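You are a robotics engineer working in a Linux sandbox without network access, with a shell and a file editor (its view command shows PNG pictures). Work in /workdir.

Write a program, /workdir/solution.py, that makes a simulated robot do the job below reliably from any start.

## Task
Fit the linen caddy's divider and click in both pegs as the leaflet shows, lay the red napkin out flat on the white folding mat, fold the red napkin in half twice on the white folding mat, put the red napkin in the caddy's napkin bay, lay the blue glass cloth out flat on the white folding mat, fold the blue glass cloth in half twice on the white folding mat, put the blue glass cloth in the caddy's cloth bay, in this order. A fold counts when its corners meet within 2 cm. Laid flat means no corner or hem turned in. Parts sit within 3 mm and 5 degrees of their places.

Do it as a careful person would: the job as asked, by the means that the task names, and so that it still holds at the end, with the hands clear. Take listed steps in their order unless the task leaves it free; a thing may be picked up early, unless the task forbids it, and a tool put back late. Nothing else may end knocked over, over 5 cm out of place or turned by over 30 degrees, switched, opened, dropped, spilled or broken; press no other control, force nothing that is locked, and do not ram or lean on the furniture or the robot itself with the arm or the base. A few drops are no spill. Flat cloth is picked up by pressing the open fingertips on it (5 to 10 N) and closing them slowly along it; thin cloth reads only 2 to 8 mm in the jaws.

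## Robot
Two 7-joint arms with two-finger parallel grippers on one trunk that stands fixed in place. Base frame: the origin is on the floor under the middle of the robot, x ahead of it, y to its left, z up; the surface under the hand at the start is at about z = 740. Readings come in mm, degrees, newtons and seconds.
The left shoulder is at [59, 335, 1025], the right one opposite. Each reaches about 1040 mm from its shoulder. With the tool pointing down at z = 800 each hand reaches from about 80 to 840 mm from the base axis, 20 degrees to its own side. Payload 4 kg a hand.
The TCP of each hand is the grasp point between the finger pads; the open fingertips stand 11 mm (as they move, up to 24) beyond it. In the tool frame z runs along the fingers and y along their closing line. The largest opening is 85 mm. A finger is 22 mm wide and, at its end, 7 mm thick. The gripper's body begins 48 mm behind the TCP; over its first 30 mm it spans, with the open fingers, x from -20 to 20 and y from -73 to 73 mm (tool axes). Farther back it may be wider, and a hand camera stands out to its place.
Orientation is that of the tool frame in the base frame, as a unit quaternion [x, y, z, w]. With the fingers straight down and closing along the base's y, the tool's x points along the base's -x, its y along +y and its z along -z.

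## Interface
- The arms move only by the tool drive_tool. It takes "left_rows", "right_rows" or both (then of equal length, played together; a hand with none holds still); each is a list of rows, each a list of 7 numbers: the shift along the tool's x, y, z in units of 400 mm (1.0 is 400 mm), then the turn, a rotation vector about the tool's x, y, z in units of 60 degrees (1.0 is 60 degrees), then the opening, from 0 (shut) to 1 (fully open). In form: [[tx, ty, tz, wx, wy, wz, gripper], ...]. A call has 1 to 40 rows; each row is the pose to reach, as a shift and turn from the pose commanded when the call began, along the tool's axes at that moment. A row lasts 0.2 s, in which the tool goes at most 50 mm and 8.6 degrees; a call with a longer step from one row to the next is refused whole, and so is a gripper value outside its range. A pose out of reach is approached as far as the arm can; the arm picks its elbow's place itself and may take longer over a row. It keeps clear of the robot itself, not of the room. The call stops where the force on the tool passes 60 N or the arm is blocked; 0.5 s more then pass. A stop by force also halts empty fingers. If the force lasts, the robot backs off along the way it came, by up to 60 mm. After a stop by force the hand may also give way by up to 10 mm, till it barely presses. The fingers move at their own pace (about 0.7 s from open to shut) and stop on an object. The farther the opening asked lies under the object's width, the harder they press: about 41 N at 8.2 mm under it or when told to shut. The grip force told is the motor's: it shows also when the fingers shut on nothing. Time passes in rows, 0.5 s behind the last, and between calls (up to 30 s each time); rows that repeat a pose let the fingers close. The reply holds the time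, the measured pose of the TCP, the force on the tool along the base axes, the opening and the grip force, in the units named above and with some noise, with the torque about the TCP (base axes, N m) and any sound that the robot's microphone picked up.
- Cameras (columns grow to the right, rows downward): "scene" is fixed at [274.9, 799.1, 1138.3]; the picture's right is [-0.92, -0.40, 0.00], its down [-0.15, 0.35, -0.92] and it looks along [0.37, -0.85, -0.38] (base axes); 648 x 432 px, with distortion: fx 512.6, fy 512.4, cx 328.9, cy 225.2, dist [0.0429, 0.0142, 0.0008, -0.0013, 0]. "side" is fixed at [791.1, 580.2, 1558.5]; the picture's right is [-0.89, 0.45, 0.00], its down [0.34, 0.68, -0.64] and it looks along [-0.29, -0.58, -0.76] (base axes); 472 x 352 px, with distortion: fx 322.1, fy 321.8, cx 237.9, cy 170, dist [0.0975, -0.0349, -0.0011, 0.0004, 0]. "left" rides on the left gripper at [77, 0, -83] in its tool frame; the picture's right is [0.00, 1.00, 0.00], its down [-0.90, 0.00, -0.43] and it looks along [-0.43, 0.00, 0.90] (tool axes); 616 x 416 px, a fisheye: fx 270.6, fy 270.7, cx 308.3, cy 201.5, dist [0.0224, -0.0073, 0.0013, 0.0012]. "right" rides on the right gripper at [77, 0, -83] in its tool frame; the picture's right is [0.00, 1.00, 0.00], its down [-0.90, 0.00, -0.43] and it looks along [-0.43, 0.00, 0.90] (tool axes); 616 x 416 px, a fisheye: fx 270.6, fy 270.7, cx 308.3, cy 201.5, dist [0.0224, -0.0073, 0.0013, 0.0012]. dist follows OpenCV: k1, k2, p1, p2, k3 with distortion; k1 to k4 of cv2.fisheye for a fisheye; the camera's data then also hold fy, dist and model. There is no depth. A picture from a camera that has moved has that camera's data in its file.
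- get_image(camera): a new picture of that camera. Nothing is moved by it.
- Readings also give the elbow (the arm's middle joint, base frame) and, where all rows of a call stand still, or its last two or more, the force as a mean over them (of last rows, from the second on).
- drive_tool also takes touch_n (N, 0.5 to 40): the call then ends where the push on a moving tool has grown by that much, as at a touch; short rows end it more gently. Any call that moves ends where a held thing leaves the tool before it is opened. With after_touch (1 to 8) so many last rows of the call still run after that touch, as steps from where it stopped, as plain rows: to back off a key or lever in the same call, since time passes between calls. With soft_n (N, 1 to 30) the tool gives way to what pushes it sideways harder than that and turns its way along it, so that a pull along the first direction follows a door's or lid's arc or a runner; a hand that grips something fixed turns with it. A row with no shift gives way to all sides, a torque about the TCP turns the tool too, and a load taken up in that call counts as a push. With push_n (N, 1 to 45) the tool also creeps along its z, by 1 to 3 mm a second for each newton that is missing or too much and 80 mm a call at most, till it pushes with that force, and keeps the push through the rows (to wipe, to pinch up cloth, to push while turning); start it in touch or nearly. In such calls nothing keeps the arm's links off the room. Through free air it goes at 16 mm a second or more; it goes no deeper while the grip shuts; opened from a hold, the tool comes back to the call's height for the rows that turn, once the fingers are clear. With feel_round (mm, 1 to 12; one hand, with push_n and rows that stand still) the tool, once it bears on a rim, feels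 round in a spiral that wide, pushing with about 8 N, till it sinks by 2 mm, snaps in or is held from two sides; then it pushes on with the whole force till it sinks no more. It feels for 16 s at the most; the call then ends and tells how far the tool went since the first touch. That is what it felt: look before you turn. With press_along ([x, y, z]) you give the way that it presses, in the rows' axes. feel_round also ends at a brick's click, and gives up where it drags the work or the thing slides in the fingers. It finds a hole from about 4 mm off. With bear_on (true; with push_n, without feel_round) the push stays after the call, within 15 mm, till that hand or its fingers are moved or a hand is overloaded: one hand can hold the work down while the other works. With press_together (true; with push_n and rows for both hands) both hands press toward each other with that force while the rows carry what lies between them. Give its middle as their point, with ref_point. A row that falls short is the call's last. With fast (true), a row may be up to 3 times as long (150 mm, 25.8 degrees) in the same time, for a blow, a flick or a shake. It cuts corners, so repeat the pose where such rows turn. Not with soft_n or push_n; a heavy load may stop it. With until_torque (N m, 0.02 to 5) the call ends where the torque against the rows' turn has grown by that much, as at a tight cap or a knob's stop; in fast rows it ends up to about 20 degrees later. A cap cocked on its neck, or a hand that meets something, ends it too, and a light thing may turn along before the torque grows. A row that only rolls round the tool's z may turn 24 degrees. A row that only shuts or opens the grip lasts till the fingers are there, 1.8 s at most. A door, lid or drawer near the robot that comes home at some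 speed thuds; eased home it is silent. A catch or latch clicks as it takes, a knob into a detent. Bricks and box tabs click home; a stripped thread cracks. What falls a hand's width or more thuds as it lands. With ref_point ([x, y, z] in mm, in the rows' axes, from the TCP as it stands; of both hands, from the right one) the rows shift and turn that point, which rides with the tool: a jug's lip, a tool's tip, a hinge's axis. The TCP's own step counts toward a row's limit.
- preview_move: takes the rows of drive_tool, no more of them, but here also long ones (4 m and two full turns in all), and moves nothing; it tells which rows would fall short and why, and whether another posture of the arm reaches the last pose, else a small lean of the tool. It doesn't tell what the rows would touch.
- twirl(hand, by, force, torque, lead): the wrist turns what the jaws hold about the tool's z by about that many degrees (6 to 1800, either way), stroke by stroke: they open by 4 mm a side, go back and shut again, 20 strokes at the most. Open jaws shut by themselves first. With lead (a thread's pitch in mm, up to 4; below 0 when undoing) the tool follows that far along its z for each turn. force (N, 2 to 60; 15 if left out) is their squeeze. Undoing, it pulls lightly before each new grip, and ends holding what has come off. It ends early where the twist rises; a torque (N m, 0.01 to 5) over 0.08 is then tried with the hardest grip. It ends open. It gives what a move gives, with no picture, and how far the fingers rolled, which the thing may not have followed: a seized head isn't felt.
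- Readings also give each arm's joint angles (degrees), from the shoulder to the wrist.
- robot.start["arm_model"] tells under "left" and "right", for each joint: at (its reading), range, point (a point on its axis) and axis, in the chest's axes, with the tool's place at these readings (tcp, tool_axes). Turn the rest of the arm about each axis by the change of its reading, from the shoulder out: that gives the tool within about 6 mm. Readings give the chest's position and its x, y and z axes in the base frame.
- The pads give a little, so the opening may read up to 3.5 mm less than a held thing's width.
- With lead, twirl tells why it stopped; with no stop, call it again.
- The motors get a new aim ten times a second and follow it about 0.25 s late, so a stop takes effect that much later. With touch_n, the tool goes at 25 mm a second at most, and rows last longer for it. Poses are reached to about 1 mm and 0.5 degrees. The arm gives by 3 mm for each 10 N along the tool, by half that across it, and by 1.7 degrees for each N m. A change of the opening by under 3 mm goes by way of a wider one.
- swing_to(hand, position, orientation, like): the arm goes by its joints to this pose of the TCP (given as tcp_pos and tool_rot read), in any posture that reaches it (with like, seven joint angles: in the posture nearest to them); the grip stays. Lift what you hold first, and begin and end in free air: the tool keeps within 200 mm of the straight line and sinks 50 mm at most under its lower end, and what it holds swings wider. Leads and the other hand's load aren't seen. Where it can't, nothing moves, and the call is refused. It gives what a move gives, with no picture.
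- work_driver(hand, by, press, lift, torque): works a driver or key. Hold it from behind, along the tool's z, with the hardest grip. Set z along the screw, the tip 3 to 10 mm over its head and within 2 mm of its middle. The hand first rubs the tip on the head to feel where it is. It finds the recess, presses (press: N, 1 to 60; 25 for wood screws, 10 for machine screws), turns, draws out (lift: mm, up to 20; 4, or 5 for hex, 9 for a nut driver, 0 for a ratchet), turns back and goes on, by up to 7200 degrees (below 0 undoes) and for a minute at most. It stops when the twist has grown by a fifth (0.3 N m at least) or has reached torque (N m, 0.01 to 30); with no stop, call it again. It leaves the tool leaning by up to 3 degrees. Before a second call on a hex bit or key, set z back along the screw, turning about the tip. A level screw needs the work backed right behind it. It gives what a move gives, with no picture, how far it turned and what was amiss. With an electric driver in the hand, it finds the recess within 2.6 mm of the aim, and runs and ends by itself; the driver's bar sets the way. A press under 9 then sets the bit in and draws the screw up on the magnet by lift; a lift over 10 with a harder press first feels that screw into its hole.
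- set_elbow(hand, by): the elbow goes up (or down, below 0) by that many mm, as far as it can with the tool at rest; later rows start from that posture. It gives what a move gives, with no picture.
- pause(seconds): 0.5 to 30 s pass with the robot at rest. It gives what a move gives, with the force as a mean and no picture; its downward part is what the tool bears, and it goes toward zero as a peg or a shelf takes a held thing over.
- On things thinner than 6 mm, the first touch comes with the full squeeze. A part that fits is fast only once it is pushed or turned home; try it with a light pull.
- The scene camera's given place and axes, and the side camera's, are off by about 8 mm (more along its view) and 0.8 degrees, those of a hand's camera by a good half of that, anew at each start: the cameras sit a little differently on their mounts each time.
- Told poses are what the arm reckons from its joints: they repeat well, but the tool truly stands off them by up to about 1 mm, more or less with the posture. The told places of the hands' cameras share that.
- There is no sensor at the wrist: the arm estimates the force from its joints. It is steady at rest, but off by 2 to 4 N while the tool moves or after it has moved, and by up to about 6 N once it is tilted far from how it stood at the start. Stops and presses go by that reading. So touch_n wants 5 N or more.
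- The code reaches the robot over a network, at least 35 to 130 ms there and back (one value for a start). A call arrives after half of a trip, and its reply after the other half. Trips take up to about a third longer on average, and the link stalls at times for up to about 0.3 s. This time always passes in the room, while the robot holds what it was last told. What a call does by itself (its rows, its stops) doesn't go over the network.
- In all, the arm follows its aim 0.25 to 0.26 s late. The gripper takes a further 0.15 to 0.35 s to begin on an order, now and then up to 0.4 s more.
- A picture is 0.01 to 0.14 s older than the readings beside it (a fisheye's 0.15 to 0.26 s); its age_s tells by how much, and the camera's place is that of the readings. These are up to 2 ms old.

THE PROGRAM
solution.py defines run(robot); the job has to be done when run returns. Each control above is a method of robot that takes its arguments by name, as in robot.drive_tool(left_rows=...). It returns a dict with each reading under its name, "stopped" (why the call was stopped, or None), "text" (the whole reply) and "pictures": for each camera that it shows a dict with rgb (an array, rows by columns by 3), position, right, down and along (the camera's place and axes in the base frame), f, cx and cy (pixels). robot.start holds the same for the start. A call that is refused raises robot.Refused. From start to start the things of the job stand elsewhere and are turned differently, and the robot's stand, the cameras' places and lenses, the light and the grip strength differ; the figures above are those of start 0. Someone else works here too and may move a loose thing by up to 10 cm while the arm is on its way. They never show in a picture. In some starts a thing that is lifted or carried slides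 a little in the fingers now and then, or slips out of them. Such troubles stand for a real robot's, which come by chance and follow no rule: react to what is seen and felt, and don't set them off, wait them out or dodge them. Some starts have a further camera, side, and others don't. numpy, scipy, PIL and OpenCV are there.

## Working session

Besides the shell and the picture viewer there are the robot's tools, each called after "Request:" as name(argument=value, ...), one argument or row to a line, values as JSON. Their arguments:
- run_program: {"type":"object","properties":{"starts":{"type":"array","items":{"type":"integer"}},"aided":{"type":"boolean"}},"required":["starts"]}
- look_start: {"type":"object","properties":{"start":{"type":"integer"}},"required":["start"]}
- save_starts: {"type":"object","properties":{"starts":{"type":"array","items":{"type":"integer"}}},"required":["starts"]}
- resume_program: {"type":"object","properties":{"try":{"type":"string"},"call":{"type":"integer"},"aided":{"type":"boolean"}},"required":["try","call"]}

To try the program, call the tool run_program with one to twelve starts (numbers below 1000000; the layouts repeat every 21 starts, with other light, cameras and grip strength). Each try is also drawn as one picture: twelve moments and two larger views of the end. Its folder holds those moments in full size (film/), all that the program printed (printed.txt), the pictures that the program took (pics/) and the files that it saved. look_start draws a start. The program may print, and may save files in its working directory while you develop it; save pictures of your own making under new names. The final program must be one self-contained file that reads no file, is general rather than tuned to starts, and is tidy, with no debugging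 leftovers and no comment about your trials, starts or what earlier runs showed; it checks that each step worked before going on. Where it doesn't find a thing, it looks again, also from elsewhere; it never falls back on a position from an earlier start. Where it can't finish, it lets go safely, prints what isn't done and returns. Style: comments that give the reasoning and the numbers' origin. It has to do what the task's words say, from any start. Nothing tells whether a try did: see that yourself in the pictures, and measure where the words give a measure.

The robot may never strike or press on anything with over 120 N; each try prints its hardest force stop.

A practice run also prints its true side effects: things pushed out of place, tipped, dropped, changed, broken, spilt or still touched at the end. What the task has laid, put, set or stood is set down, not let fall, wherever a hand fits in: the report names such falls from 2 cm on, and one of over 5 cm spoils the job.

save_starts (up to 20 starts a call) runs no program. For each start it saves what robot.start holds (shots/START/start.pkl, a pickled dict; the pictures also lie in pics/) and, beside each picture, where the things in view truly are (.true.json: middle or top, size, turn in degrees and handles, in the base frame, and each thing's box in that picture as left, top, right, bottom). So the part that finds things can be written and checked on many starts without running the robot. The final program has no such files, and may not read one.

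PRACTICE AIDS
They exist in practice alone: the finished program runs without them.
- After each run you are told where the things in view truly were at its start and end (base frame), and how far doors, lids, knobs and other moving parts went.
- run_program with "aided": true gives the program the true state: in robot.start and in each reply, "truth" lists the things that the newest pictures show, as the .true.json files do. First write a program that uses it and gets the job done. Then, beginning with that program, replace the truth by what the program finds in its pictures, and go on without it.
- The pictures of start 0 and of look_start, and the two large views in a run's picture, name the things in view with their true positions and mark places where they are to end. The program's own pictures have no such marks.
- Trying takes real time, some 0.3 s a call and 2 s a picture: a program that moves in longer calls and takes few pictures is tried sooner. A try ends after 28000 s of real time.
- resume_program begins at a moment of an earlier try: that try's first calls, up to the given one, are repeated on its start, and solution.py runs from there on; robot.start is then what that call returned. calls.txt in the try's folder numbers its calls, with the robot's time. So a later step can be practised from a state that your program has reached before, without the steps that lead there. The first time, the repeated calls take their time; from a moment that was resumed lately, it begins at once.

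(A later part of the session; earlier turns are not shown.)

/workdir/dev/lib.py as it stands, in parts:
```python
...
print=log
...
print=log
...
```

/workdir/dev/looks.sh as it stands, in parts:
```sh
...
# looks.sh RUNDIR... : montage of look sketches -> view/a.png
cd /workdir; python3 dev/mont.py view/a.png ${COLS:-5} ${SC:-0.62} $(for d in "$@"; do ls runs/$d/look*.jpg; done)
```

```bash
cd /workdir/runs; for d in 074* 075*; do if grep -q hanging.t $d/log.txt; then echo "== $d"; grep "TWICE\|hanging t\|  down t\|free t\|RELAY\|STOWED\|swept\| drawn\|laid t.*SPREAD\|held t.*SPREAD" $d/log.txt | grep -v CHECKPOINT | cut -c1-150; fi; done | head -150
```

```text
== 074_start2793
   drawn t304 l(ahead 10 in 4 z 5/1) r(ahead 5 in 4 z 7/1)
   drawn t315 l(ahead 16 in 5 z 3/1) r(ahead 5 in 4 z 7/1)
   held t349 SPREAD 3d 51 L2-4 [[-6, 5], [-37, -12], [-25, -36]] z [1, 7, 34, 15]
   laid t352 SPREAD 3d 41 L2-4 [[-3, 2], [-2, -1], [-18, -35]] z [1, 5, 10, 11]
TWICE t=371 sides [136, 156, 142, 161] SPREAD xy 31 3d 33 L2-4 [[-2, 3], [1, 1], [-9, -27]] z [1, 3, 9, 15] top 25
   drawn t385 SPREAD 3d 25 L2-4 [[0, 6], [7, 10], [-2, -12]] z [1, 2, 9, 16]
TWICE t=390 sides [139, 156, 139, 161] SPREAD xy 24 3d 25 L2-4 [[0, 6], [7, 10], [-2, -12]] z [1, 2, 9, 16] top 21
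   hanging t413 SPREAD 3d 52 L2-4 [[26, 12], [33, 17], [45, -2]] z [48, 56, 50, 74]
   down t417 SPREAD 3d 24 L2-4 [[2, 1], [13, -2], [-6, -15]] z [3, 5, 12, 19]
   free t420 SPREAD 3d 24 L2-4 [[2, 0], [13, -2], [-6, -15]] z [3, 5, 12, 19]
STOWED t=422 sides [161, 127, 158, 120] SPREAD xy 23 3d 24 L2-4 [[0, -2], [2, -13], [15, 6]] z [3, 5, 12, 19] top 29 in bay [-81. -67.] [84. 95.]
== 074_start2838
   drawn t305 l(ahead -5 in 11 z 17/1) r(ahead -5 in -4 z 6/9)
   drawn t318 l(ahead -5 in 10 z 17/1) r(ahead -1 in -6 z 6/5)
   held t356 SPREAD 3d 45 L2-4 [[-15, -4], [-30, -22], [-30, -24]] z [1, 15, 26, 18]
   laid t360 SPREAD 3d 37 L2-4 [[-14, -1], [-6, -5], [-28, -23]] z [1, 12, 9, 6]
TWICE t=374 sides [138, 155, 143, 154] SPREAD xy 21 3d 22 L2-4 [[-13, 1], [1, -1], [-16, -14]] z [1, 8, 7, 8] top 27
   drawn t387 SPREAD 3d 17 L2-4 [[-10, 8], [7, 8], [-7, -2]] z [1, 6, 7, 10]
TWICE t=391 sides [142, 162, 142, 153] SPREAD xy 17 3d 17 L2-4 [[-10, 8], [7, 8], [-7, -2]] z [1, 6, 7, 10] top 26
   hanging t419 SPREAD 3d 51 L2-4 [[-15, -24], [-21, -26], [-17, -30]] z [28, 56, 42, 65]
   down t424 SPREAD 3d 34 L2-4 [[23, -14], [7, -12], [28, -18]] z [3, 8, 8, 9]
   free t426 SPREAD 3d 36 L2-4 [[24, -14], [8, -12], [30, -19]] z [3, 8, 8, 9]
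STOWED t=429 sides [141, 159, 146, 171] SPREAD xy 36 3d 36 L2-4 [[14, 24], [12, 8], [19, 30]] z [3, 8, 8, 9] top 31 in bay [-76. -77.] [74. 94.]
== 074_start2860
   drawn t300 l(ahead -4 in 2 z 2/1) r(ahead -19 in 6 z 9/3)
   drawn t319 l(ahead -4 in -3 z 1/1) r(ahead 2 in 8 z 11/3)
   held t360 SPREAD 3d 52 L2-4 [[0, -5], [-39, -25], [-34, -32]] z [1, 2, 24, 19]
   laid t363 SPREAD 3d 35 L2-4 [[0, -5], [-23, -14], [-23, -26]] z [1, 2, 12, 6]
TWICE t=380 sides [145, 149, 148, 149] SPREAD xy 23 3d 24 L2-4 [[0, -5], [-13, -2], [-16, -17]] z [1, 2, 8, 6] top 27
   drawn t400 SPREAD 3d 12 L2-4 [[3, -5], [4, 3], [7, -7]] z [1, 1, 5, 8]
TWICE t=405 sides [146, 144, 150, 152] SPREAD xy 10 3d 12 L2-4 [[3, -5], [4, 3], [7, -7]] z [1, 1, 5, 8] top 21
   hanging t434 SPREAD 3d 27 L2-4 [[-3, 6], [-14, 9], [-21, 3]] z [40, 44, 45, 56]
   down t439 SPREAD 3d 16 L2-4 [[2, 5], [0, 14], [10, 7]] z [3, 4, 8, 13]
   free t441 SPREAD 3d 15 L2-4 [[2, 5], [0, 14], [9, 7]] z [3, 4, 7, 13]
STOWED t=457 sides [148, 166, 147, 143] SPREAD xy 14 3d 15 L2-4 [[-5, 2], [-14, 0], [-7, 9]] z [3, 4, 7, 13] top 26 in bay [-78. -75.] [92. 94.]
== 074_start2974
   drawn t250 l(ahead -14 in 8 z 12/8) r(ahead 5 in -1 z 5/1)
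   drawn t265 l(ahead -1 in 11 z 13/7) r(ahead 5 in -3 z 5/1)
   held t304 SPREAD 3d 48 L2-4 [[5, 5], [-31, -5], [-26, -20]] z [1, 5, 35, 18]
   laid t307 SPREAD 3d 31 L2-4 [[10, 1], [-5, -4], [-16, -15]] z [1, 5, 5, 9]
TWICE t=328 sides [155, 143, 156, 139] SPREAD xy 24 3d 24 L2-4 [[10, 1], [-3, -3], [-11, -11]] z [1, 5, 5, 8] top 28
   drawn t336 SPREAD 3d 23 L2-4 [[10, 3], [-4, 1], [-11, -7]] z [1, 5, 4, 8]
TWICE t=339 sides [156, 141, 157, 141] SPREAD xy 23 3d 23 L2-4 [[10, 3], [-4, 1], [-11, -7]] z [1, 5, 4, 8] top 27
   hanging t360 SPREAD 3d 73 L2-4 [[27, 22], [19, 35], [23, 40]] z [21, 31, 62, 77]
   down t365 SPREAD 3d 56 L2-4 [[-6, 16], [-37, 29], [-47, 31]] z [3, 7, 3, 5]
   free t367 SPREAD 3d 56 L2-4 [[-6, 16], [-37, 29], [-47, 31]] z [3, 7, 3, 5]
STOWED t=370 sides [140, 153, 157, 184] SPREAD xy 56 3d 56 L2-4 [[16, 6], [29, 37], [31, 47]] z [3, 7, 3, 5] top 23 in bay [-68. -86.] [90. 92.]
== 074_start2998
   drawn t358 l(ahead -16 in -5 z 5/1) r(ahead 4 in 11 z 5/2)
   drawn t373 l(ahead -1 in -2 z 5/1) r(ahead 4 in 11 z 4/1)
   held t413 SPREAD 3d 57 L2-4 [[-11, 3], [-45, -18], [-43, -27]] z [2, 5, 32, 12]
   laid t416 SPREAD 3d 48 L2-4 [[-11, 3], [-15, -7], [-44, -18]] z [1, 5, 7, 10]
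TWICE t=433 sides [160, 148, 139, 148] SPREAD xy 35 3d 36 L2-4 [[-11, 3], [-14, -7], [-34, -7]] z [1, 4, 7, 12] top 24
   drawn t452 SPREAD 3d 21 L2-4 [[-7, 3], [-4, -3], [-18, 4]] z [1, 1, 5, 12]
TWICE t=458 sides [152, 149, 146, 148] SPREAD xy 18 3d 21 L2-4 [[-7, 3], [-4, -3], [-18, 4]] z [1, 1, 5, 12] top 26
   hanging t479 SPREAD 3d 55 L2-4 [[22, 3], [34, -5], [36, 6]] z [21, 37, 36, 62]
   down t484 SPREAD 3d 36 L2-4 [[-16, -2], [-13, -13], [-35, -1]] z [3, 7, 9, 13]
   free t486 SPREAD 3d 36 L2-4 [[-16, -2], [-13, -13], [-35, -1]] z [3, 7, 9, 13]
STOWED t=491 sides [165, 152, 145, 147] SPREAD xy 35 3d 36 L2-4 [[2, 16], [13, 13], [1, 35]] z [3, 7, 9, 13] top 25 in bay [-72. -72.] [80. 92.]
== 075_start3092
   drawn t265 l(ahead -11 in 20 z 3/1) r(ahead 6 in 10 z 2/4)
   drawn t282 l(ahead 11 in 23 z 3/1) r(ahead 6 in 9 z 2/4)
   held t318 SPREAD 3d 52 L2-4 [[-10, 3], [-48, -11], [-31, -32]] z [2, 2, 20, 16]
   laid t322 SPREAD 3d 44 L2-4 [[-8, 1], [-27, -10], [-25, -34]] z [3, 3, 23, 17]
TWICE t=340 sides [142, 147, 145, 160] SPREAD xy 26 3d 29 L2-4 [[-6, 2], [-16, -4], [-13, -22]] z [3, 4, 10, 16] top 33
   drawn t354 SPREAD 3d 20 L2-4 [[-1, 3], [-10, -1], [-8, -10]] z [2, 3, 9, 17]
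TWICE t=360 sides [140, 141, 143, 165] SPREAD xy 15 3d 20 L2-4 [[-1, 3], [-10, -1], [-8, -10]] z [2, 3, 9, 17] top 28
   swept t370 SPREAD 3d 18 L2-4 [[0, 4], [-10, 0], [-9, -4]] z [2, 4, 9, 17]
TWICE t=374 sides [143, 144, 142, 165] SPREAD xy 12 3d 18 L2-4 [[0, 4], [-10, 0], [-9, -4]] z [2, 4, 9, 17] top 28
RELAY D cost 1 sweep 66
   hanging t390 SPREAD 3d 62 L2-4 [[11, 31], [21, 30], [32, 25]] z [30, 44, 64, 77]
   free t396 SPREAD 3d 38 L2-4 [[-1, 24], [-13, 25], [-26, 25]] z [1, 2, 7, 14]
TWICE t=398 sides [154, 146, 160, 147] SPREAD xy 36 3d 38 L2-4 [[-1, 24], [-13, 25], [-26, 25]] z [1, 2, 7, 14] top 49
   drawn t409 SPREAD 3d 41 L2-4 [[1, 30], [-9, 33], [-22, 32]] z [1, 3, 9, 13]
TWICE t=415 sides [162, 147, 163, 152] SPREAD xy 39 3d 41 L2-4 [[1, 30], [-9, 33], [-22, 32]] z [1, 3, 9, 13] top 46
RELAY E cost 0 sweep 46
   hanging t430 SPREAD 3d 48 L2-4 [[21, -4], [30, 5], [33, 24]] z [26, 28, 34, 51]
   free t438 SPREAD 3d 32 L2-4 [[19, -11], [24, -19], [-1, -10]] z [1, 1, 9, 24]
TWICE t=440 sides [159, 154, 155, 148] SPREAD xy 31 3d 32 L2-4 [[19, -11], [24, -19], [-1, -10]] z [1, 1, 9, 24] top 35
RELAY C cost 0 sweep 36
   hanging t454 SPREAD 3d 97 L2-4 [[-25, 8], [-21, 3], [37, 27]] z [44, 1, 8, 73]
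   free t461 SPREAD 3d 35 L2-4 [[2, 16], [1, 9], [1, 30]] z [8, 1, 5, 26]
TWICE t=463 sides [130, 200, 127, 142] SPREAD xy 30 3d 35 L2-4 [[2, 16], [1, 9], [1, 30]] z [8, 1, 5, 26] top 57
RELAY G cost 3 sweep 64
   hanging t479 SPREAD 3d 161 L2-4 [[-98, -76], [1, -109], [-88, -101]] z [1, 76, 119, 38]
   free t485 SPREAD 3d 129 L2-4 [[-66, -60], [29, -43], [-77, -102]] z [1, 7, 1, 20]
TWICE t=488 sides [137, 163, 176, 172] SPREAD xy 128 3d 129 L2-4 [[-66, -60], [29, -43], [-77, -102]] z [1, 7, 1, 20] top 45
== 075_start3109
   drawn t328 l(ahead 6 in 14 z 3/1) r(ahead 13 in 7 z 10/12)
   drawn t338 l(ahead 10 in 16 z 1/1) r(ahead 13 in 7 z 10/12)
   held t372 SPREAD 3d 47 L2-4 [[-7, 17], [-37, -14], [-27, -25]] z [12, 8, 14, 12]
   laid t376 SPREAD 3d 43 L2-4 [[-6, 16], [-30, -9], [-24, -23]] z [11, 9, 19, 15]
TWICE t=398 sides [149, 144, 146, 157] SPREAD xy 40 3d 41 L2-4 [[-6, 16], [-20, 2], [-20, -22]] z [8, 7, 7, 8] top 28
   drawn t410 SPREAD 3d 40 L2-4 [[-3, 15], [-15, 0], [-7, -24]] z [6, 6, 8, 13]
TWICE t=413 sides [151, 147, 146, 150] SPREAD xy 39 3d 40 L2-4 [[-3, 15], [-15, 0], [-7, -24]] z [6, 6, 8, 13] top 25
   swept t424 SPREAD 3d 37 L2-4 [[-2, 15], [-11, 6], [-8, -21]] z [7, 6, 11, 10]
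TWICE t=429 sides [151, 147, 147, 150] SPREAD xy 36 3d 37 L2-4 [[-2, 15], [-11, 6], [-8, -21]] z [7, 6, 11, 10] top 25
RELAY B cost 0 sweep 34
   hanging t444 SPREAD 3d 49 L2-4 [[-9, 26], [5, 16], [13, 11]] z [19, 18, 49, 59]
   free t450 SPREAD 3d 26 L2-4 [[4, 25], [-13, 12], [-16, 12]] z [5, 1, 8, 8]
TWICE t=454 sides [155, 138, 143, 153] SPREAD xy 25 3d 26 L2-4 [[4, 25], [-13, 12], [-16, 12]] z [5, 1, 8, 8] top 27
   drawn t469 SPREAD 3d 27 L2-4 [[5, 26], [-7, 18], [-7, 20]] z [4, 1, 10, 12]
TWICE t=475 sides [157, 144, 133, 150] SPREAD xy 26 3d 27 L2-4 [[5, 26], [-7, 18], [-7, 20]] z [4, 1, 10, 12] top 27
RELAY D cost 0 sweep 66
   hanging t497 SPREAD 3d 57 L2-4 [[-16, 33], [0, 31], [-3, 36]] z [39, 39, 73, 83]
   free t503 SPREAD 3d 47 L2-4 [[1, 37], [-17, 34], [-24, 40]] z [4, 1, 7, 4]
TWICE t=508 sides [155, 149, 161, 141] SPREAD xy 47 3d 47 L2-4 [[1, 37], [-17, 34], [-24, 40]] z [4, 1, 7, 4] top 38
   drawn t528 SPREAD 3d 44 L2-4 [[6, 37], [-6, 36], [-4, 43]] z [2, 1, 8, 12]
TWICE t=534 sides [144, 154, 125, 146] SPREAD xy 43 3d 44 L2-4 [[6, 37], [-6, 36], [-4, 43]] z [2, 1, 8, 12] top 32
RELAY E cost 2 sweep 46
   hanging t553 SPREAD 3d 27 L2-4 [[5, 3], [4, 14], [3, 15]] z [36, 22, 40, 46]
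   free t560 SPREAD 3d 20 L2-4 [[14, 8], [0, 14], [-3, 14]] z [3, 1, 9, 9]
TWICE t=564 sides [133, 140, 151, 147] SPREAD xy 18 3d 20 L2-4 [[14, 8], [0, 14], [-3, 14]] z [3, 1, 9, 9] top 31
RELAY F cost 1 sweep 68
   hanging t587 SPREAD 3d 163 L2-4 [[-51, 17], [-44, 17], [-44, 16]] z [7, 146, 162, 163]
   free t593 SPREAD 3d 83 L2-4 [[74, -8], [79, 4], [81, 3]] z [0, 0, 13, 18]
TWICE t=598 sides [162, 123, 136, 158] SPREAD xy 81 3d 83 L2-4 [[74, -8], [79, 4], [81, 3]] z [0, 0, 13, 18] top 39
== 075_start3166
   drawn t300 l(ahead -11 in -2 z 10/1) r(ahead -1 in 9 z 3/1)
   drawn t317 l(ahead 8 in 2 z 7/1) r(ahead -1 in 7 z 3/1)
   drawn t378 SPREAD 3d 295 L2-4 [[-8, 5], [-295, -5], [-294, -12]] z [1, 3, 13, 1]
   drawn t390 SPREAD 3d 296 L2-4 [[-8, 5], [-296, 0], [-294, -12]] z [1, 3, 11, 1]
   held t433 SPREAD 3d 65 L2-4 [[-9, 5], [-50, -24], [-42, -49]] z [1, 3, 26, 12]
   laid t436 SPREAD 3d 58 L2-4 [[-7, 3], [-18, -11], [-36, -43]] z [1, 3, 6, 17]
TWICE t=458 sides [153, 149, 160, 155] SPREAD xy 52 3d 54 L2-4 [[-7, 4], [-12, -11], [-34, -39]] z [1, 2, 5, 18] top 25
   drawn t474 SPREAD 3d 51 L2-4 [[2, 7], [0, -7], [-28, -32]] z [1, 2, 4, 14]
TWICE t=479 sides [153, 148, 168, 147] SPREAD xy 49 3d 51 L2-4 [[2, 7], [0, -7], [-28, -32]] z [1, 2, 4, 14] top 26
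   swept t490 SPREAD 3d 50 L2-4 [[2, 6], [1, -7], [-28, -32]] z [1, 2, 4, 15]
TWICE t=496 sides [155, 149, 167, 147] SPREAD xy 48 3d 50 L2-4 [[2, 6], [1, -7], [-28, -32]] z [1, 2, 4, 15] top 25
RELAY B cost 0 sweep 34
   hanging t511 SPREAD 3d 75 L2-4 [[10, 5], [22, -9], [47, -33]] z [32, 35, 39, 81]
   free t518 SPREAD 3d 56 L2-4 [[-2, 6], [1, -8], [-31, -36]] z [1, 1, 8, 25]
TWICE t=521 sides [154, 164, 155, 141] SPREAD xy 51 3d 56 L2-4 [[-2, 6], [1, -8], [-31, -36]] z [1, 1, 8, 25] top 36
   drawn t535 SPREAD 3d 42 L2-4 [[-1, 7], [5, -8], [-20, -28]] z [1, 1, 3, 14]
TWICE t=541 sides [142, 165, 151, 136] SPREAD xy 40 3d 42 L2-4 [[-1, 7], [5, -8], [-20, -28]] z [1, 1, 3, 14] top 30
RELAY C cost 0 sweep 36
   hanging t555 SPREAD 3d 83 L2-4 [[7, 4], [24, 3], [57, -19]] z [21, 32, 37, 78]
   free t562 SPREAD 3d 53 L2-4 [[-6, 16], [0, 4], [-30, -25]] z [1, 1, 13, 24]
TWICE t=565 sides [137, 150, 170, 137] SPREAD xy 48 3d 53 L2-4 [[-6, 16], [0, 4], [-30, -25]] z [1, 1, 13, 24] top 37
   drawn t575 SPREAD 3d 50 L2-4 [[-10, 16], [-2, 0], [-31, -27]] z [4, 3, 13, 17]
TWICE t=581 sides [138, 150, 176, 137] SPREAD xy 48 3d 50 L2-4 [[-10, 16], [-2, 0], [-31, -27]] z [4, 3, 13, 17] top 37
RELAY E cost 0 sweep 46
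   hanging t603 SPREAD 3d 88 L2-4 [[27, 5], [56, -5], [68, 5]] z [40, 44, 56, 96]
   free t610 SPREAD 3d 60 L2-4 [[11, -10], [31, -44], [1, -57]] z [1, 1, 1, 20]
TWICE t=614 sides [128, 168, 168, 133] SPREAD xy 57 3d 60 L2-4 [[11, -10], [31, -44], [1, -57]] z [1, 1, 1, 20] top 34
   drawn t629 SPREAD 3d 53 L2-4 [[12, -8], [33, -40], [5, -50]] z [1, 1, 1, 17]
TWICE t=634 sides [120, 164, 175, 130] SPREAD xy 52 3d 53 L2-4 [[12, -8], [33, -40], [5, -50]] z [1, 1, 1, 17] top 33
== 075_start3175
   drawn t279 l(ahead -7 in -2 z 4/1) r(ahead -5 in 15 z 17/1)
```

```bash
cd /workdir; cat dev/sheet.py | head -30; for d in 075_start3166 075_start3109 075_start3092 074_start2793 074_start2998 074_start2974; do ls runs/$d/draw* | tr '\n' ' ' | sed "s#runs/$d/##g"; echo; done; for d in runs/075_start3175 runs/075_start3230 runs/075_start3295 runs/075_start3195; do echo == $d;  grep "TWICE\|hanging t\|  down t\|free t\|RELAY\|STOWED\|swept\| drawn.*SPR\|laid t.*SPREAD\|held t.*SPREAD" $d/log.txt | grep -v CHECKPOINT | cut -c1-150 | head -14; done
```

```text
import sys,glob,cv2,numpy as np,os
fs=[f for a in sys.argv[3:] for f in sorted(glob.glob('/workdir/runs/'+a),key=os.path.getmtime)]
H=int(sys.argv[1]); n=int(sys.argv[2]); ims=[]
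for f in fs:
    im=cv2.imread(f); 
    if 'snap' in f and 'scene' in f: im=im[100:400,130:530]
    im=cv2.resize(im,(int(im.shape[1]*H/im.shape[0]),H)); cv2.putText(im,os.path.basename(f)[:-4],(3,H-5),0,0.5,(0,255,255),1); ims.append(im)
rows=[np.hstack(ims[k:k+n]) for k in range(0,len(ims),n)]; W=max(r.shape[1] for r in rows)
cv2.imwrite('/workdir/view/a.png',np.vstack([np.pad(r,((0,0),(0,W-r.shape[1]),(0,0))) for r in rows]))
draw2942.jpg draw2956.jpg draw2970.jpg draw2984.jpg draw3072.jpg draw3085.jpg draw3099.jpg draw3112.jpg draw3126.jpg draw3139.jpg draw3152.jpg draw3736.jpg draw3750.jpg draw3763.jpg draw3853.jpg draw3866.jpg draw3879.jpg draw4652.jpg draw4666.jpg draw4679.jpg draw4692.jpg draw4706.jpg draw4719.jpg draw5285.jpg draw5299.jpg draw5312.jpg draw5326.jpg draw5339.jpg draw5725.jpg draw5739.jpg draw6218.jpg draw6231.jpg draw6244.jpg draw6258.jpg draw6272.jpg 
draw3250.jpg draw3264.jpg draw3343.jpg draw3357.jpg draw3370.jpg draw4021.jpg draw4035.jpg draw4048.jpg draw4061.jpg draw4075.jpg draw4089.jpg draw4611.jpg draw4624.jpg draw4638.jpg draw4652.jpg draw4665.jpg draw4679.jpg draw5156.jpg draw5170.jpg draw5184.jpg draw5197.jpg draw5210.jpg draw5224.jpg draw5237.jpg draw5251.jpg draw5264.jpg 
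draw2567.jpg draw2581.jpg draw2594.jpg draw2607.jpg draw2620.jpg draw2633.jpg draw2722.jpg draw2735.jpg draw2748.jpg draw2761.jpg draw2774.jpg draw2787.jpg draw2801.jpg draw3474.jpg draw3487.jpg draw3499.jpg draw3512.jpg draw3527.jpg draw4052.jpg draw4065.jpg draw4078.jpg 
draw2947.jpg draw2959.jpg draw2972.jpg draw2984.jpg draw2997.jpg draw3009.jpg draw3021.jpg draw3110.jpg draw3122.jpg draw3135.jpg draw3784.jpg draw3797.jpg draw3810.jpg draw3822.jpg draw3834.jpg 
draw3463.jpg draw3475.jpg draw3488.jpg draw3500.jpg draw3512.jpg draw3525.jpg draw3537.jpg draw3550.jpg draw3562.jpg draw3652.jpg draw3664.jpg draw3677.jpg draw3689.jpg draw3702.jpg draw3714.jpg draw4400.jpg draw4412.jpg draw4425.jpg draw4437.jpg draw4449.jpg draw4462.jpg draw4474.jpg draw4487.jpg draw4499.jpg 
draw2437.jpg draw2450.jpg draw2463.jpg draw2476.jpg draw2489.jpg draw2568.jpg draw2581.jpg draw2594.jpg draw2607.jpg draw2620.jpg draw2633.jpg draw3319.jpg draw3332.jpg draw3345.jpg 
== runs/075_start3175
   held t336 SPREAD 3d 54 L2-4 [[1, 1], [-40, -19], [-34, -36]] z [1, 4, 32, 14]
   laid t340 SPREAD 3d 39 L2-4 [[1, 0], [-17, -9], [-25, -29]] z [1, 4, 5, 9]
TWICE t=358 sides [136, 146, 149, 153] SPREAD xy 25 3d 26 L2-4 [[1, 0], [-13, -5], [-2, -25]] z [1, 5, 4, 8] top 35
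   drawn t373 SPREAD 3d 22 L2-4 [[0, 5], [-9, 6], [5, -11]] z [1, 5, 4, 7]
TWICE t=378 sides [135, 146, 147, 147] SPREAD xy 22 3d 22 L2-4 [[0, 5], [-9, 6], [5, -11]] z [1, 5, 4, 7] top 32
   swept t391 SPREAD 3d 25 L2-4 [[1, 6], [-8, 6], [12, -9]] z [1, 4, 4, 8]
TWICE t=396 sides [157, 146, 147, 136] SPREAD xy 25 3d 25 L2-4 [[1, 6], [-8, 6], [12, -9]] z [1, 4, 4, 8] top 29
RELAY C cost 2 sweep 36
   hanging t411 SPREAD 3d 34 L2-4 [[2, 8], [-2, 10], [11, 25]] z [38, 40, 43, 59]
   free t418 SPREAD 3d 37 L2-4 [[0, 11], [-3, 13], [-12, 34]] z [1, 3, 1, 8]
TWICE t=421 sides [166, 150, 134, 156] SPREAD xy 36 3d 37 L2-4 [[0, 11], [-3, 13], [-12, 34]] z [1, 3, 1, 8] top 28
RELAY D cost 1 sweep 66
   hanging t438 SPREAD 3d 48 L2-4 [[6, -11], [4, -9], [3, 25]] z [47, 44, 49, 76]
   free t444 SPREAD 3d 43 L2-4 [[23, -3], [25, -8], [12, 33]] z [2, 1, 1, 4]
== runs/075_start3230
   drawn t349 SPREAD 3d 279 L2-4 [[3, 7], [-269, 15], [-276, -3]] z [1, 1, 1, 2]
   held t385 SPREAD 3d 58 L2-4 [[0, 7], [-41, -26], [-27, -40]] z [1, 1, 19, 21]
   laid t388 SPREAD 3d 49 L2-4 [[1, 5], [-8, -15], [-14, -38]] z [1, 1, 28, 20]
TWICE t=410 sides [154, 140, 166, 149] SPREAD xy 35 3d 37 L2-4 [[2, 6], [5, -5], [-4, -28]] z [1, 1, 15, 15] top 22
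   drawn t423 SPREAD 3d 33 L2-4 [[2, 9], [11, -1], [2, -21]] z [1, 1, 15, 15]
TWICE t=429 sides [154, 145, 166, 142] SPREAD xy 30 3d 33 L2-4 [[2, 9], [11, -1], [2, -21]] z [1, 1, 15, 15] top 20
   swept t441 SPREAD 3d 27 L2-4 [[2, 9], [14, -1], [4, -16]] z [1, 1, 11, 12]
TWICE t=447 sides [154, 146, 169, 146] SPREAD xy 25 3d 27 L2-4 [[2, 9], [14, -1], [4, -16]] z [1, 1, 11, 12] top 20
RELAY D cost 0 sweep 66
   hanging t465 SPREAD 3d 48 L2-4 [[4, 15], [25, 1], [37, -10]] z [38, 44, 45, 67]
   free t471 SPREAD 3d 29 L2-4 [[1, 12], [19, -3], [6, -14]] z [1, 1, 14, 12]
TWICE t=473 sides [145, 137, 172, 154] SPREAD xy 26 3d 29 L2-4 [[1, 12], [19, -3], [6, -14]] z [1, 1, 14, 12] top 43
RELAY E cost 1 sweep 46
   hanging t490 SPREAD 3d 118 L2-4 [[-4, 6], [85, -67], [84, -30]] z [30, 22, 50, 67]
== runs/075_start3295
   drawn t386 SPREAD 3d 295 L2-4 [[4, 3], [-279, -1], [-291, 5]] z [1, 1, 2, 4]
   drawn t397 SPREAD 3d 295 L2-4 [[4, 3], [-279, 6], [-291, 4]] z [1, 1, 1, 4]
   held t440 SPREAD 3d 57 L2-4 [[1, 2], [-41, -29], [-37, -33]] z [1, 1, 24, 24]
   laid t444 SPREAD 3d 41 L2-4 [[2, 1], [-22, -24], [-17, -35]] z [1, 1, 4, 4]
TWICE t=459 sides [150, 149, 151, 151] SPREAD xy 41 3d 41 L2-4 [[2, 1], [-12, -16], [-10, -38]] z [1, 1, 18, 6] top 24
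   drawn t474 SPREAD 3d 24 L2-4 [[2, 2], [-3, -9], [4, -21]] z [1, 1, 18, 6]
TWICE t=480 sides [147, 148, 148, 150] SPREAD xy 23 3d 24 L2-4 [[2, 2], [-3, -9], [4, -21]] z [1, 1, 18, 6] top 21
   swept t492 SPREAD 3d 19 L2-4 [[1, 2], [1, -5], [5, -16]] z [1, 1, 17, 7]
TWICE t=497 sides [149, 147, 149, 148] SPREAD xy 18 3d 19 L2-4 [[1, 2], [1, -5], [5, -16]] z [1, 1, 17, 7] top 21
RELAY B cost 0 sweep 34
   hanging t518 SPREAD 3d 28 L2-4 [[7, -2], [27, 1], [20, 8]] z [24, 25, 33, 41]
   free t525 SPREAD 3d 19 L2-4 [[0, 7], [5, -1], [-3, 11]] z [0, 1, 17, 7]
TWICE t=530 sides [124, 145, 144, 147] SPREAD xy 14 3d 19 L2-4 [[0, 7], [5, -1], [-3, 11]] z [0, 1, 17, 7] top 33
RELAY C cost 1 sweep 36
== runs/075_start3195
   held t345 SPREAD 3d 190 L2-4 [[-8, 0], [-40, -29], [-143, -122]] z [1, 2, 17, 28]
   laid t348 SPREAD 3d 193 L2-4 [[-7, -1], [-20, -20], [-146, -123]] z [1, 2, 11, 29]
TWICE t=371 sides [151, 159, 149, 155] SPREAD xy 191 3d 193 L2-4 [[-7, -1], [-13, -15], [-146, -123]] z [1, 1, 3, 29] top 29
   drawn t386 SPREAD 3d 189 L2-4 [[2, 3], [4, -8], [-136, -124]] z [1, 1, 5, 22]
TWICE t=392 sides [160, 163, 152, 149] SPREAD xy 188 3d 189 L2-4 [[2, 3], [4, -8], [-136, -124]] z [1, 1, 5, 22] top 25
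   swept t404 SPREAD 3d 188 L2-4 [[3, 3], [4, -7], [-134, -124]] z [1, 1, 5, 21]
TWICE t=410 sides [164, 162, 149, 149] SPREAD xy 187 3d 188 L2-4 [[3, 3], [4, -7], [-134, -124]] z [1, 1, 5, 21] top 25
RELAY E cost 0 sweep 46
   hanging t431 SPREAD 3d 204 L2-4 [[24, 2], [45, -3], [12, 3]] z [34, 30, 42, 234]
   free t438 SPREAD 3d 183 L2-4 [[18, -10], [24, -26], [-122, -124]] z [1, 1, 4, 32]
TWICE t=443 sides [156, 156, 154, 157] SPREAD xy 181 3d 183 L2-4 [[18, -10], [24, -26], [-122, -124]] z [1, 1, 4, 32] top 32
   drawn t456 SPREAD 3d 181 L2-4 [[17, -8], [26, -15], [-117, -124]] z [1, 1, 9, 32]
TWICE t=461 sides [157, 157, 147, 155] SPREAD xy 180 3d 181 L2-4 [[17, -8], [26, -15], [-117, -124]] z [1, 1, 9, 32] top 32
RELAY B cost 0 sweep 34
```

```bash
cd /workdir; python3 dev/sheet.py 416 3 '075*3166/draw4652.jpg' '075*3109/draw4021.jpg' '075*3092/draw3474.jpg' '075*3295/draw46[0-4]*.jpg' '075*3175/draw36[3-5]*.jpg' '074*2998/draw4400.jpg'; python3 - <<'E'
import cv2
im=cv2.imread('/workdir/view/a.png'); print(im.shape)
E
```

```text
(832, 1848, 3)
```

View /workdir/view/a.png

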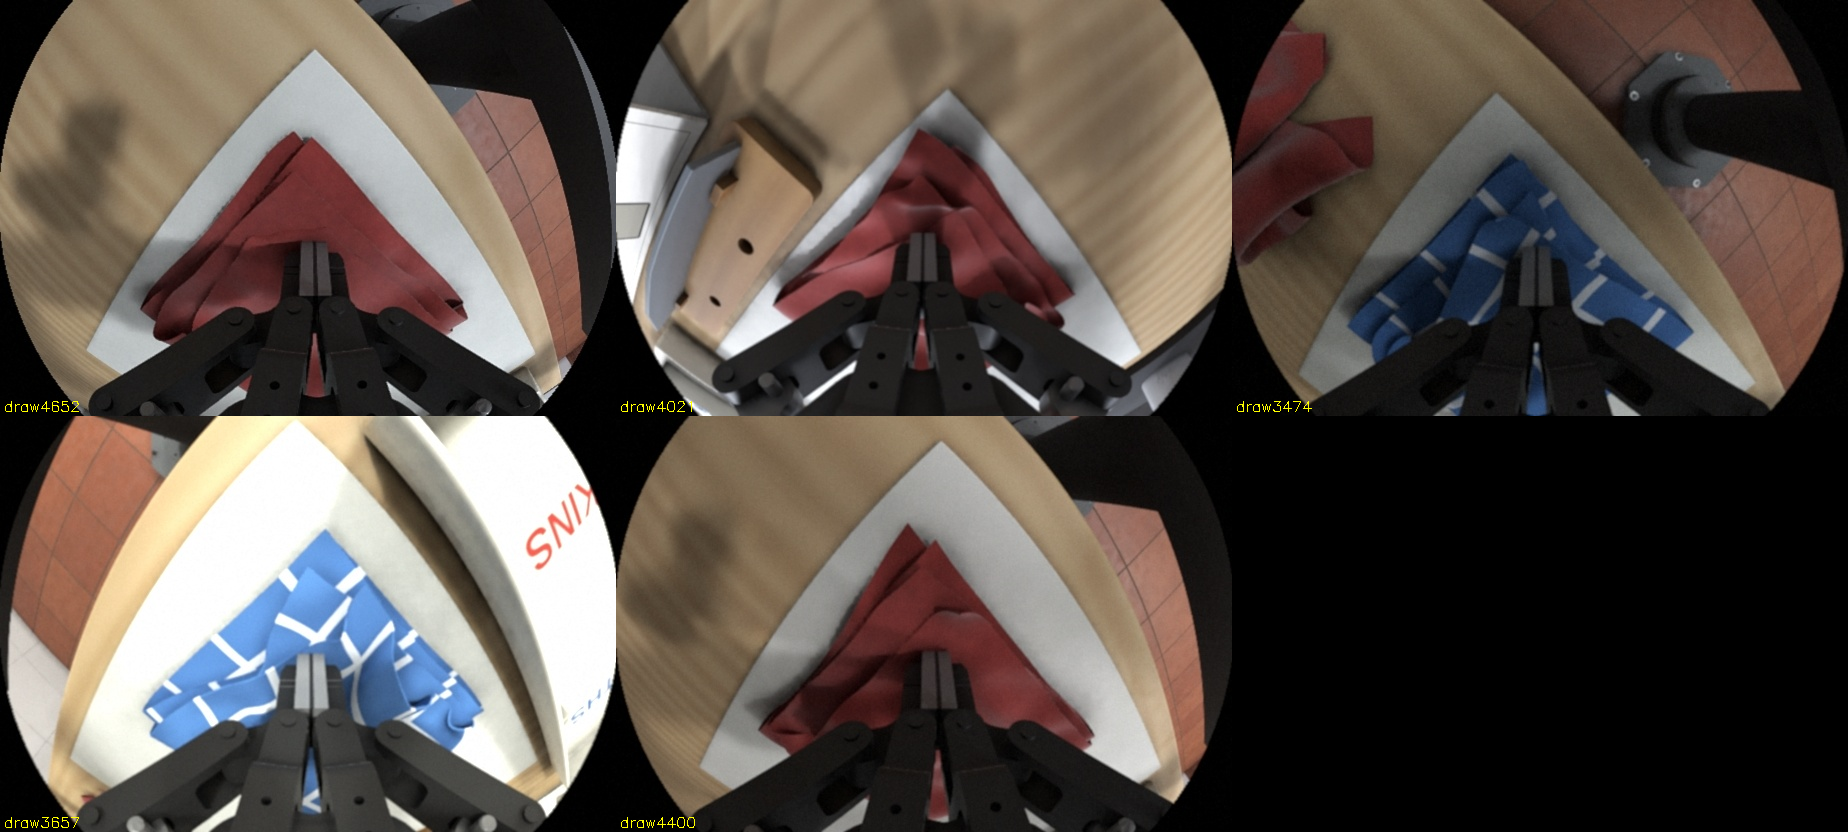

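```bash
cd /workdir/runs; for s in 3056 3269 3247 3066; do echo "== $s"; awk '/FLAT/{f=1} f' 075_start$s/log.txt | grep -v "CHECKPOINT\|LOOK\|^   q \|share\|elbow\| draw \|TRUTH\|nudge end\|  smoothed [0-9]" | cut -c1-230 | head -28; done
```

```text
== 3056
  FLAT t316 [[-152, 116, 1], [-148, -167, 1], [159, -167, 1], [160, 113, 1]] top 7 d [283, 307, 280, 312, 420, 416] open 1.0
   ways -180 -90 50.0
   ways 0 -90 364.0
   ways 0 90 581.0
  fold options [(68.0, 'rl')] -180
 MOVE fold [0.0, 40.0] [('c2', -3, 0, 'z1'), ('c3', -4, 0, 'z1')]
  pinched [('r', 'W40', 'lean0', 0.0), ('l', 'W40', 'lean8', 1.5)]  r:c2[-1, -4, -6] l:c3[-1, 0, -1]
  pinched [('r', 'W49', 'lean0', 1.2)]  r:c2[-1, 0, 2]
  over pitch [5, 10] lean [0, 8]  r:c2[0, 0, 1] r:c1[-19, -22, -2] l:c3[0, -1, -1] l:c0[0, 10, -7]
   held t351 l(ahead -7 in 6 z 8/1) r(ahead -2 in 29 z 6/1)
   laid t354 l(ahead -9 in 2 z 12/1) r(ahead 5 in 21 z 6/1)
  smoothed -24 [('l', 'lean0', 'z-1.7', 71.1, [3.0, -3.0, 6.0]), ('r', 'lean0', 'z-0.9', 70.8, [0.0, 3.0, 7.0])] 
   smoothed t368 l(ahead -2 in -7 z 11/1) r(ahead 12 in 11 z 2/0)
ONCE t=374 sides [285, 150, 284, 148] l(ahead -2 in -7 z 11/1) r(ahead 12 in 11 z 2/0) top 17
   overs [[-5.0, 12.0], [-14.0, -5.0]]
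   nudged [[0, 7], [0, 7]] -> [[0, 0, 0], [0, 0, 0], [0, 6, 5], [3, 5, 0]]
ONCE t=387 sides [293, 149, 278, 148] l(ahead -5 in -12 z 11/1) r(ahead 12 in 17 z 7/0) top 18
   overs [[-4.0, 11.0], [-14.0, -0.0]]
   nudged [[0, 6], [0, 6]] -> [[0, 0, 0], [1, 0, 0], [-2, 5, 0], [2, 5, -1]]
ONCE t=401 sides [298, 145, 278, 147] l(ahead -7 in -17 z 10/1) r(ahead 15 in 22 z 7/0) top 18
   overs [[-2.0, 11.0], [-15.0, 4.0]]
   drawn t413 l(ahead -7 in -15 z 11/1) r(ahead 20 in 20 z 5/0)
   drawn t425 l(ahead -4 in -14 z 11/1) r(ahead 20 in 20 z 5/0)
ONCE t=430 sides [294, 155, 278, 146] l(ahead -4 in -14 z 11/1) r(ahead 20 in 20 z 5/0) top 17
   overs [[3.0, 11.0], [-13.0, 1.0]]
   ways -180 -90 43.0
  fold options [(43.0, 'lr'), (267.0, 'rl'), (44.0, 'lr'), (233.0, 'rl'), (32.0, 'lr'), (221.0, 'rl'), (406.0, 'lr'), (310.0, 'rl'), (32.0, 'lr'), (226.0, 'rl'), (52.0, 'lr'), (247.0, 'rl')] -90
SHORT [('right hand out of reach, approached as far as the arm can', 'row 1 (row 1: joint 4 at its end (1 is at the shoulder); short by 11.0 mm and 4.0 degrees)')] {'l': [14, 40, -28, 102, 27, 39, 79], 'r': [32, 78, 22, 4, -25, 99
== 3269
  FLAT t357 [[-119, 150, 4], [154, 146, 12], [162, -162, 8], [-119, -162, 1]] top 14 d [273, 308, 281, 312, 419, 411] open 1.0
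   ways -180 -90 61.0
   ways 0 -90 358.0
   ways 0 90 280.0
  fold options [(75.0, 'rl')] -180
 MOVE fold [0.0, 40.0] [('c2', -1, 0, 'z8'), ('c1', 2, 0, 'z12')]
  pinched [('r', 'W40', 'lean0', 0.0), ('l', 'W40', 'lean-4', 2.5)]  r:c2[1, -6, -2] l:c1[2, 0, -1]
  pinched [('r', 'W49', 'lean0', 1.7)]  r:c2[-1, 1, 4]
  over pitch [5, 18] lean [4, -23]  r:c2[-1, 0, 3] r:c3[-34, -19, -3] l:c1[4, -1, 0] l:c0[14, 8, -3]
   held t397 l(ahead -10 in -2 z 12/3) r(ahead 10 in 36 z 11/1)
   laid t401 l(ahead -22 in -2 z 8/3) r(ahead 25 in 28 z 2/1)
  smoothed -23 [('l', 'lean0', 'z-1.0', 71.7, [1.0, -1.0, 6.0]), ('r', 'lean0', 'z-1.2', 71.1, [1.0, 0.0, 9.0])] 
   smoothed t414 l(ahead -14 in -12 z 9/2) r(ahead 29 in 25 z 1/1)
ONCE t=418 sides [320, 150, 304, 137] l(ahead -14 in -12 z 9/2) r(ahead 29 in 25 z 1/1) top 20
   overs [[-4.0, 18.0], [-11.0, -9.0]]
   nudged [[0, 13], [0, 13]] -> [[0, 0, 1], [7, 8, 1], [-6, 7, 0], [0, 0, 0]]
ONCE t=431 sides [335, 150, 303, 145] l(ahead -21 in -20 z 10/3) r(ahead 35 in 32 z 1/1) top 23
   overs [[0.0, -7.0], [-11.0, -1.0]]
   drawn t442 l(ahead -20 in -20 z 10/3) r(ahead 42 in 32 z 1/1)
   drawn t453 l(ahead -15 in -18 z 9/3) r(ahead 42 in 32 z 1/1)
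ONCE t=458 sides [327, 157, 302, 139] l(ahead -15 in -18 z 9/3) r(ahead 42 in 32 z 1/1) top 20
   overs [[8.0, -7.0], [-10.0, -3.0]]
   ways -180 -90 51.0
  fold options [(inf, 'lr'), (inf, 'rl'), (154.0, 'lr'), (223.0, 'rl'), (51.0, 'lr'), (198.0, 'rl'), (180.0, 'lr'), (432.0, 'rl'), (51.0, 'lr'), (215.0, 'rl'), (52.0, 'lr'), (213.0, 'rl')] -90
SHORT [('right hand out of reach, approached as far as the arm can', 'row 2 (row 2: joint 4 at its end (1 is at the shoulder); short by 13.0 mm and 6.0 degrees)')] {'l': [25, 35, -7, 108, 5, 33, 101], 'r': [26, 80, 24, 3, -47, 102
SHORT [('right hand out of reach, approached as far as the arm can', 'row 2 (row 2: joint 4 at its end (1 is at the shoulder); short by 11.0 mm and 5.0 degrees)')] {'l': [24, 34, -8, 108, 6, 32, 100], 'r': [28, 79, 30, 4, -49, 102
SHORT [('right hand out of reach, approached as far as the arm can', 'row 2 (row 2: joint 4 at its end (1 is at the shoulder); short by 5.0 mm and 2.0 degrees)')] {'l': [23, 35, -9, 108, 7, 33, 99], 'r': [32, 78, 35, 4, -46, 102, 
 MOVE fold [42, 40] [('c1', 2, 8, 'z9'), ('c1', 68, -96, 'z9')]
== 3247
  FLAT t208 [[-138, 140, 10], [158, 135, 4], [153, -164, 1], [-146, -152, 1]] top 10 d [296, 299, 299, 292, 420, 418] open 0.98
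   ways 180 -90 110.0
   ways 180 90 57.0
  fold options [(25.0, 'lr')] 180
 MOVE fold [40, 40] [('c1', -2, 0, 'z4'), ('c2', -3, 0, 'z1')]
  pinched [('l', 'W40', 'lean0', 1.8), ('r', 'W40', 'lean0', 0.0)]  l:c1[-2, 1, 11] r:c2[-2, -15, -6]
  pinched [('r', 'W49', 'lean0', 0.0)]  r:c2[-2, -12, -11]
  pinched [('r', 'W58', 'lean0', 0.0)]  r:c2[-1, -10, -11]
SETBACK the fingers missed the cloth
== 3066
  FLAT t313 [[-146, 140, 3], [-139, -150, 16], [154, -160, 7], [142, 135, 18]] top 18 d [290, 293, 295, 288, 424, 400] open 1.0
   ways 180 -90 65.0
  fold options [(27.0, 'rl')] 180
 MOVE fold [40, 40] [('c2', 0, 0, 'z7'), ('c3', 3, -6, 'z18')]
  pinched [('r', 'W40', 'lean0', 1.2), ('l', 'W40', 'lean0', 1.6)]  r:c2[-4, 0, 1] l:c3[-4, 0, 15]
  over pitch [0, 19] lean [4, -19]  r:c2[-3, 0, 0] r:c1[6, -23, 10] l:c3[-5, 0, 15] l:c0[-1, 34, 2]
   held t335 l(ahead -19 in 20 z 27/3) r(ahead -22 in 10 z 6/17)
   laid t338 l(ahead -14 in 7 z 5/3) r(ahead -9 in 1 z 11/15)
  smoothed -22 [('l', 'lean0', 'z-4.1', 72.5, [4.0, -5.0, 8.0]), ('r', 'lean0', 'z-1.5', 71.0, [1.0, 4.0, 7.0])] 
   smoothed t352 l(ahead 3 in -21 z 17/2) r(ahead 10 in 17 z 1/16)
  (left the tool, going on)
ONCE t=359 sides [274, 125, 316, 141] l(ahead -97 in 17 z 4/2) r(ahead 20 in 42 z 1/15) top 33
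   overs [[-1.0, -0.0], [1.0, 2.0]]
   drawn t373 l(ahead -97 in 17 z 3/2) r(ahead 31 in 45 z 1/15)
   drawn t391 l(ahead -67 in 7 z 4/4) r(ahead 34 in 41 z 1/15)
ONCE t=397 sides [315, 153, 282, 148] l(ahead -67 in 7 z 4/4) r(ahead 34 in 41 z 1/15) top 24
   overs [[-1.0, -3.0], [1.0, 2.0]]
   ways 180 -90 66.0
  fold options [(70.0, 'lr'), (76.0, 'rl'), (66.0, 'lr'), (80.0, 'rl'), (71.0, 'lr'), (87.0, 'rl'), (141.0, 'lr'), (104.0, 'rl'), (89.0, 'lr'), (107.0, 'rl'), (75.0, 'lr'), (95.0, 'rl')] -90
 MOVE fold [42, 40] [('c0', -4, -1, 'z4'), ('c3', 60, -54, 'z4')]
  pinched [('l', 'W42', 'lean3', 2.0)]  l:c0[-1, 35, -12] l:c3[-35, 12, -7]
  left behind? 1.00 of 45 [5 5 5 5 5 5 5 5 5]  l:c3[-34, 12, -11]
  smoothed -12 [('r', 'lean0', 'z-1.5', 71.8, [0.0, -4.0, 9.0])] 
   smoothed t437 SPREAD 3d 292 L2-4 [[-40, 34], [-288, -49], [-289, 5]] z [15, 1, 4, 2]
ONCE t=441 sides [315, 154, 286, 134] l(ahead -54 in 1 z 4/2) r(ahead 34 in 40 z 1/15) top 23
   overs [[-1.0, -3.0], [-1.0, 2.0]]
   drawn t454 SPREAD 3d 292 L2-4 [[-42, 42], [-288, -49], [-289, 5]] z [16, 0, 4, 2]
   drawn t467 SPREAD 3d 293 L2-4 [[-39, 45], [-290, -41], [-289, 5]] z [16, 1, 2, 2]
```

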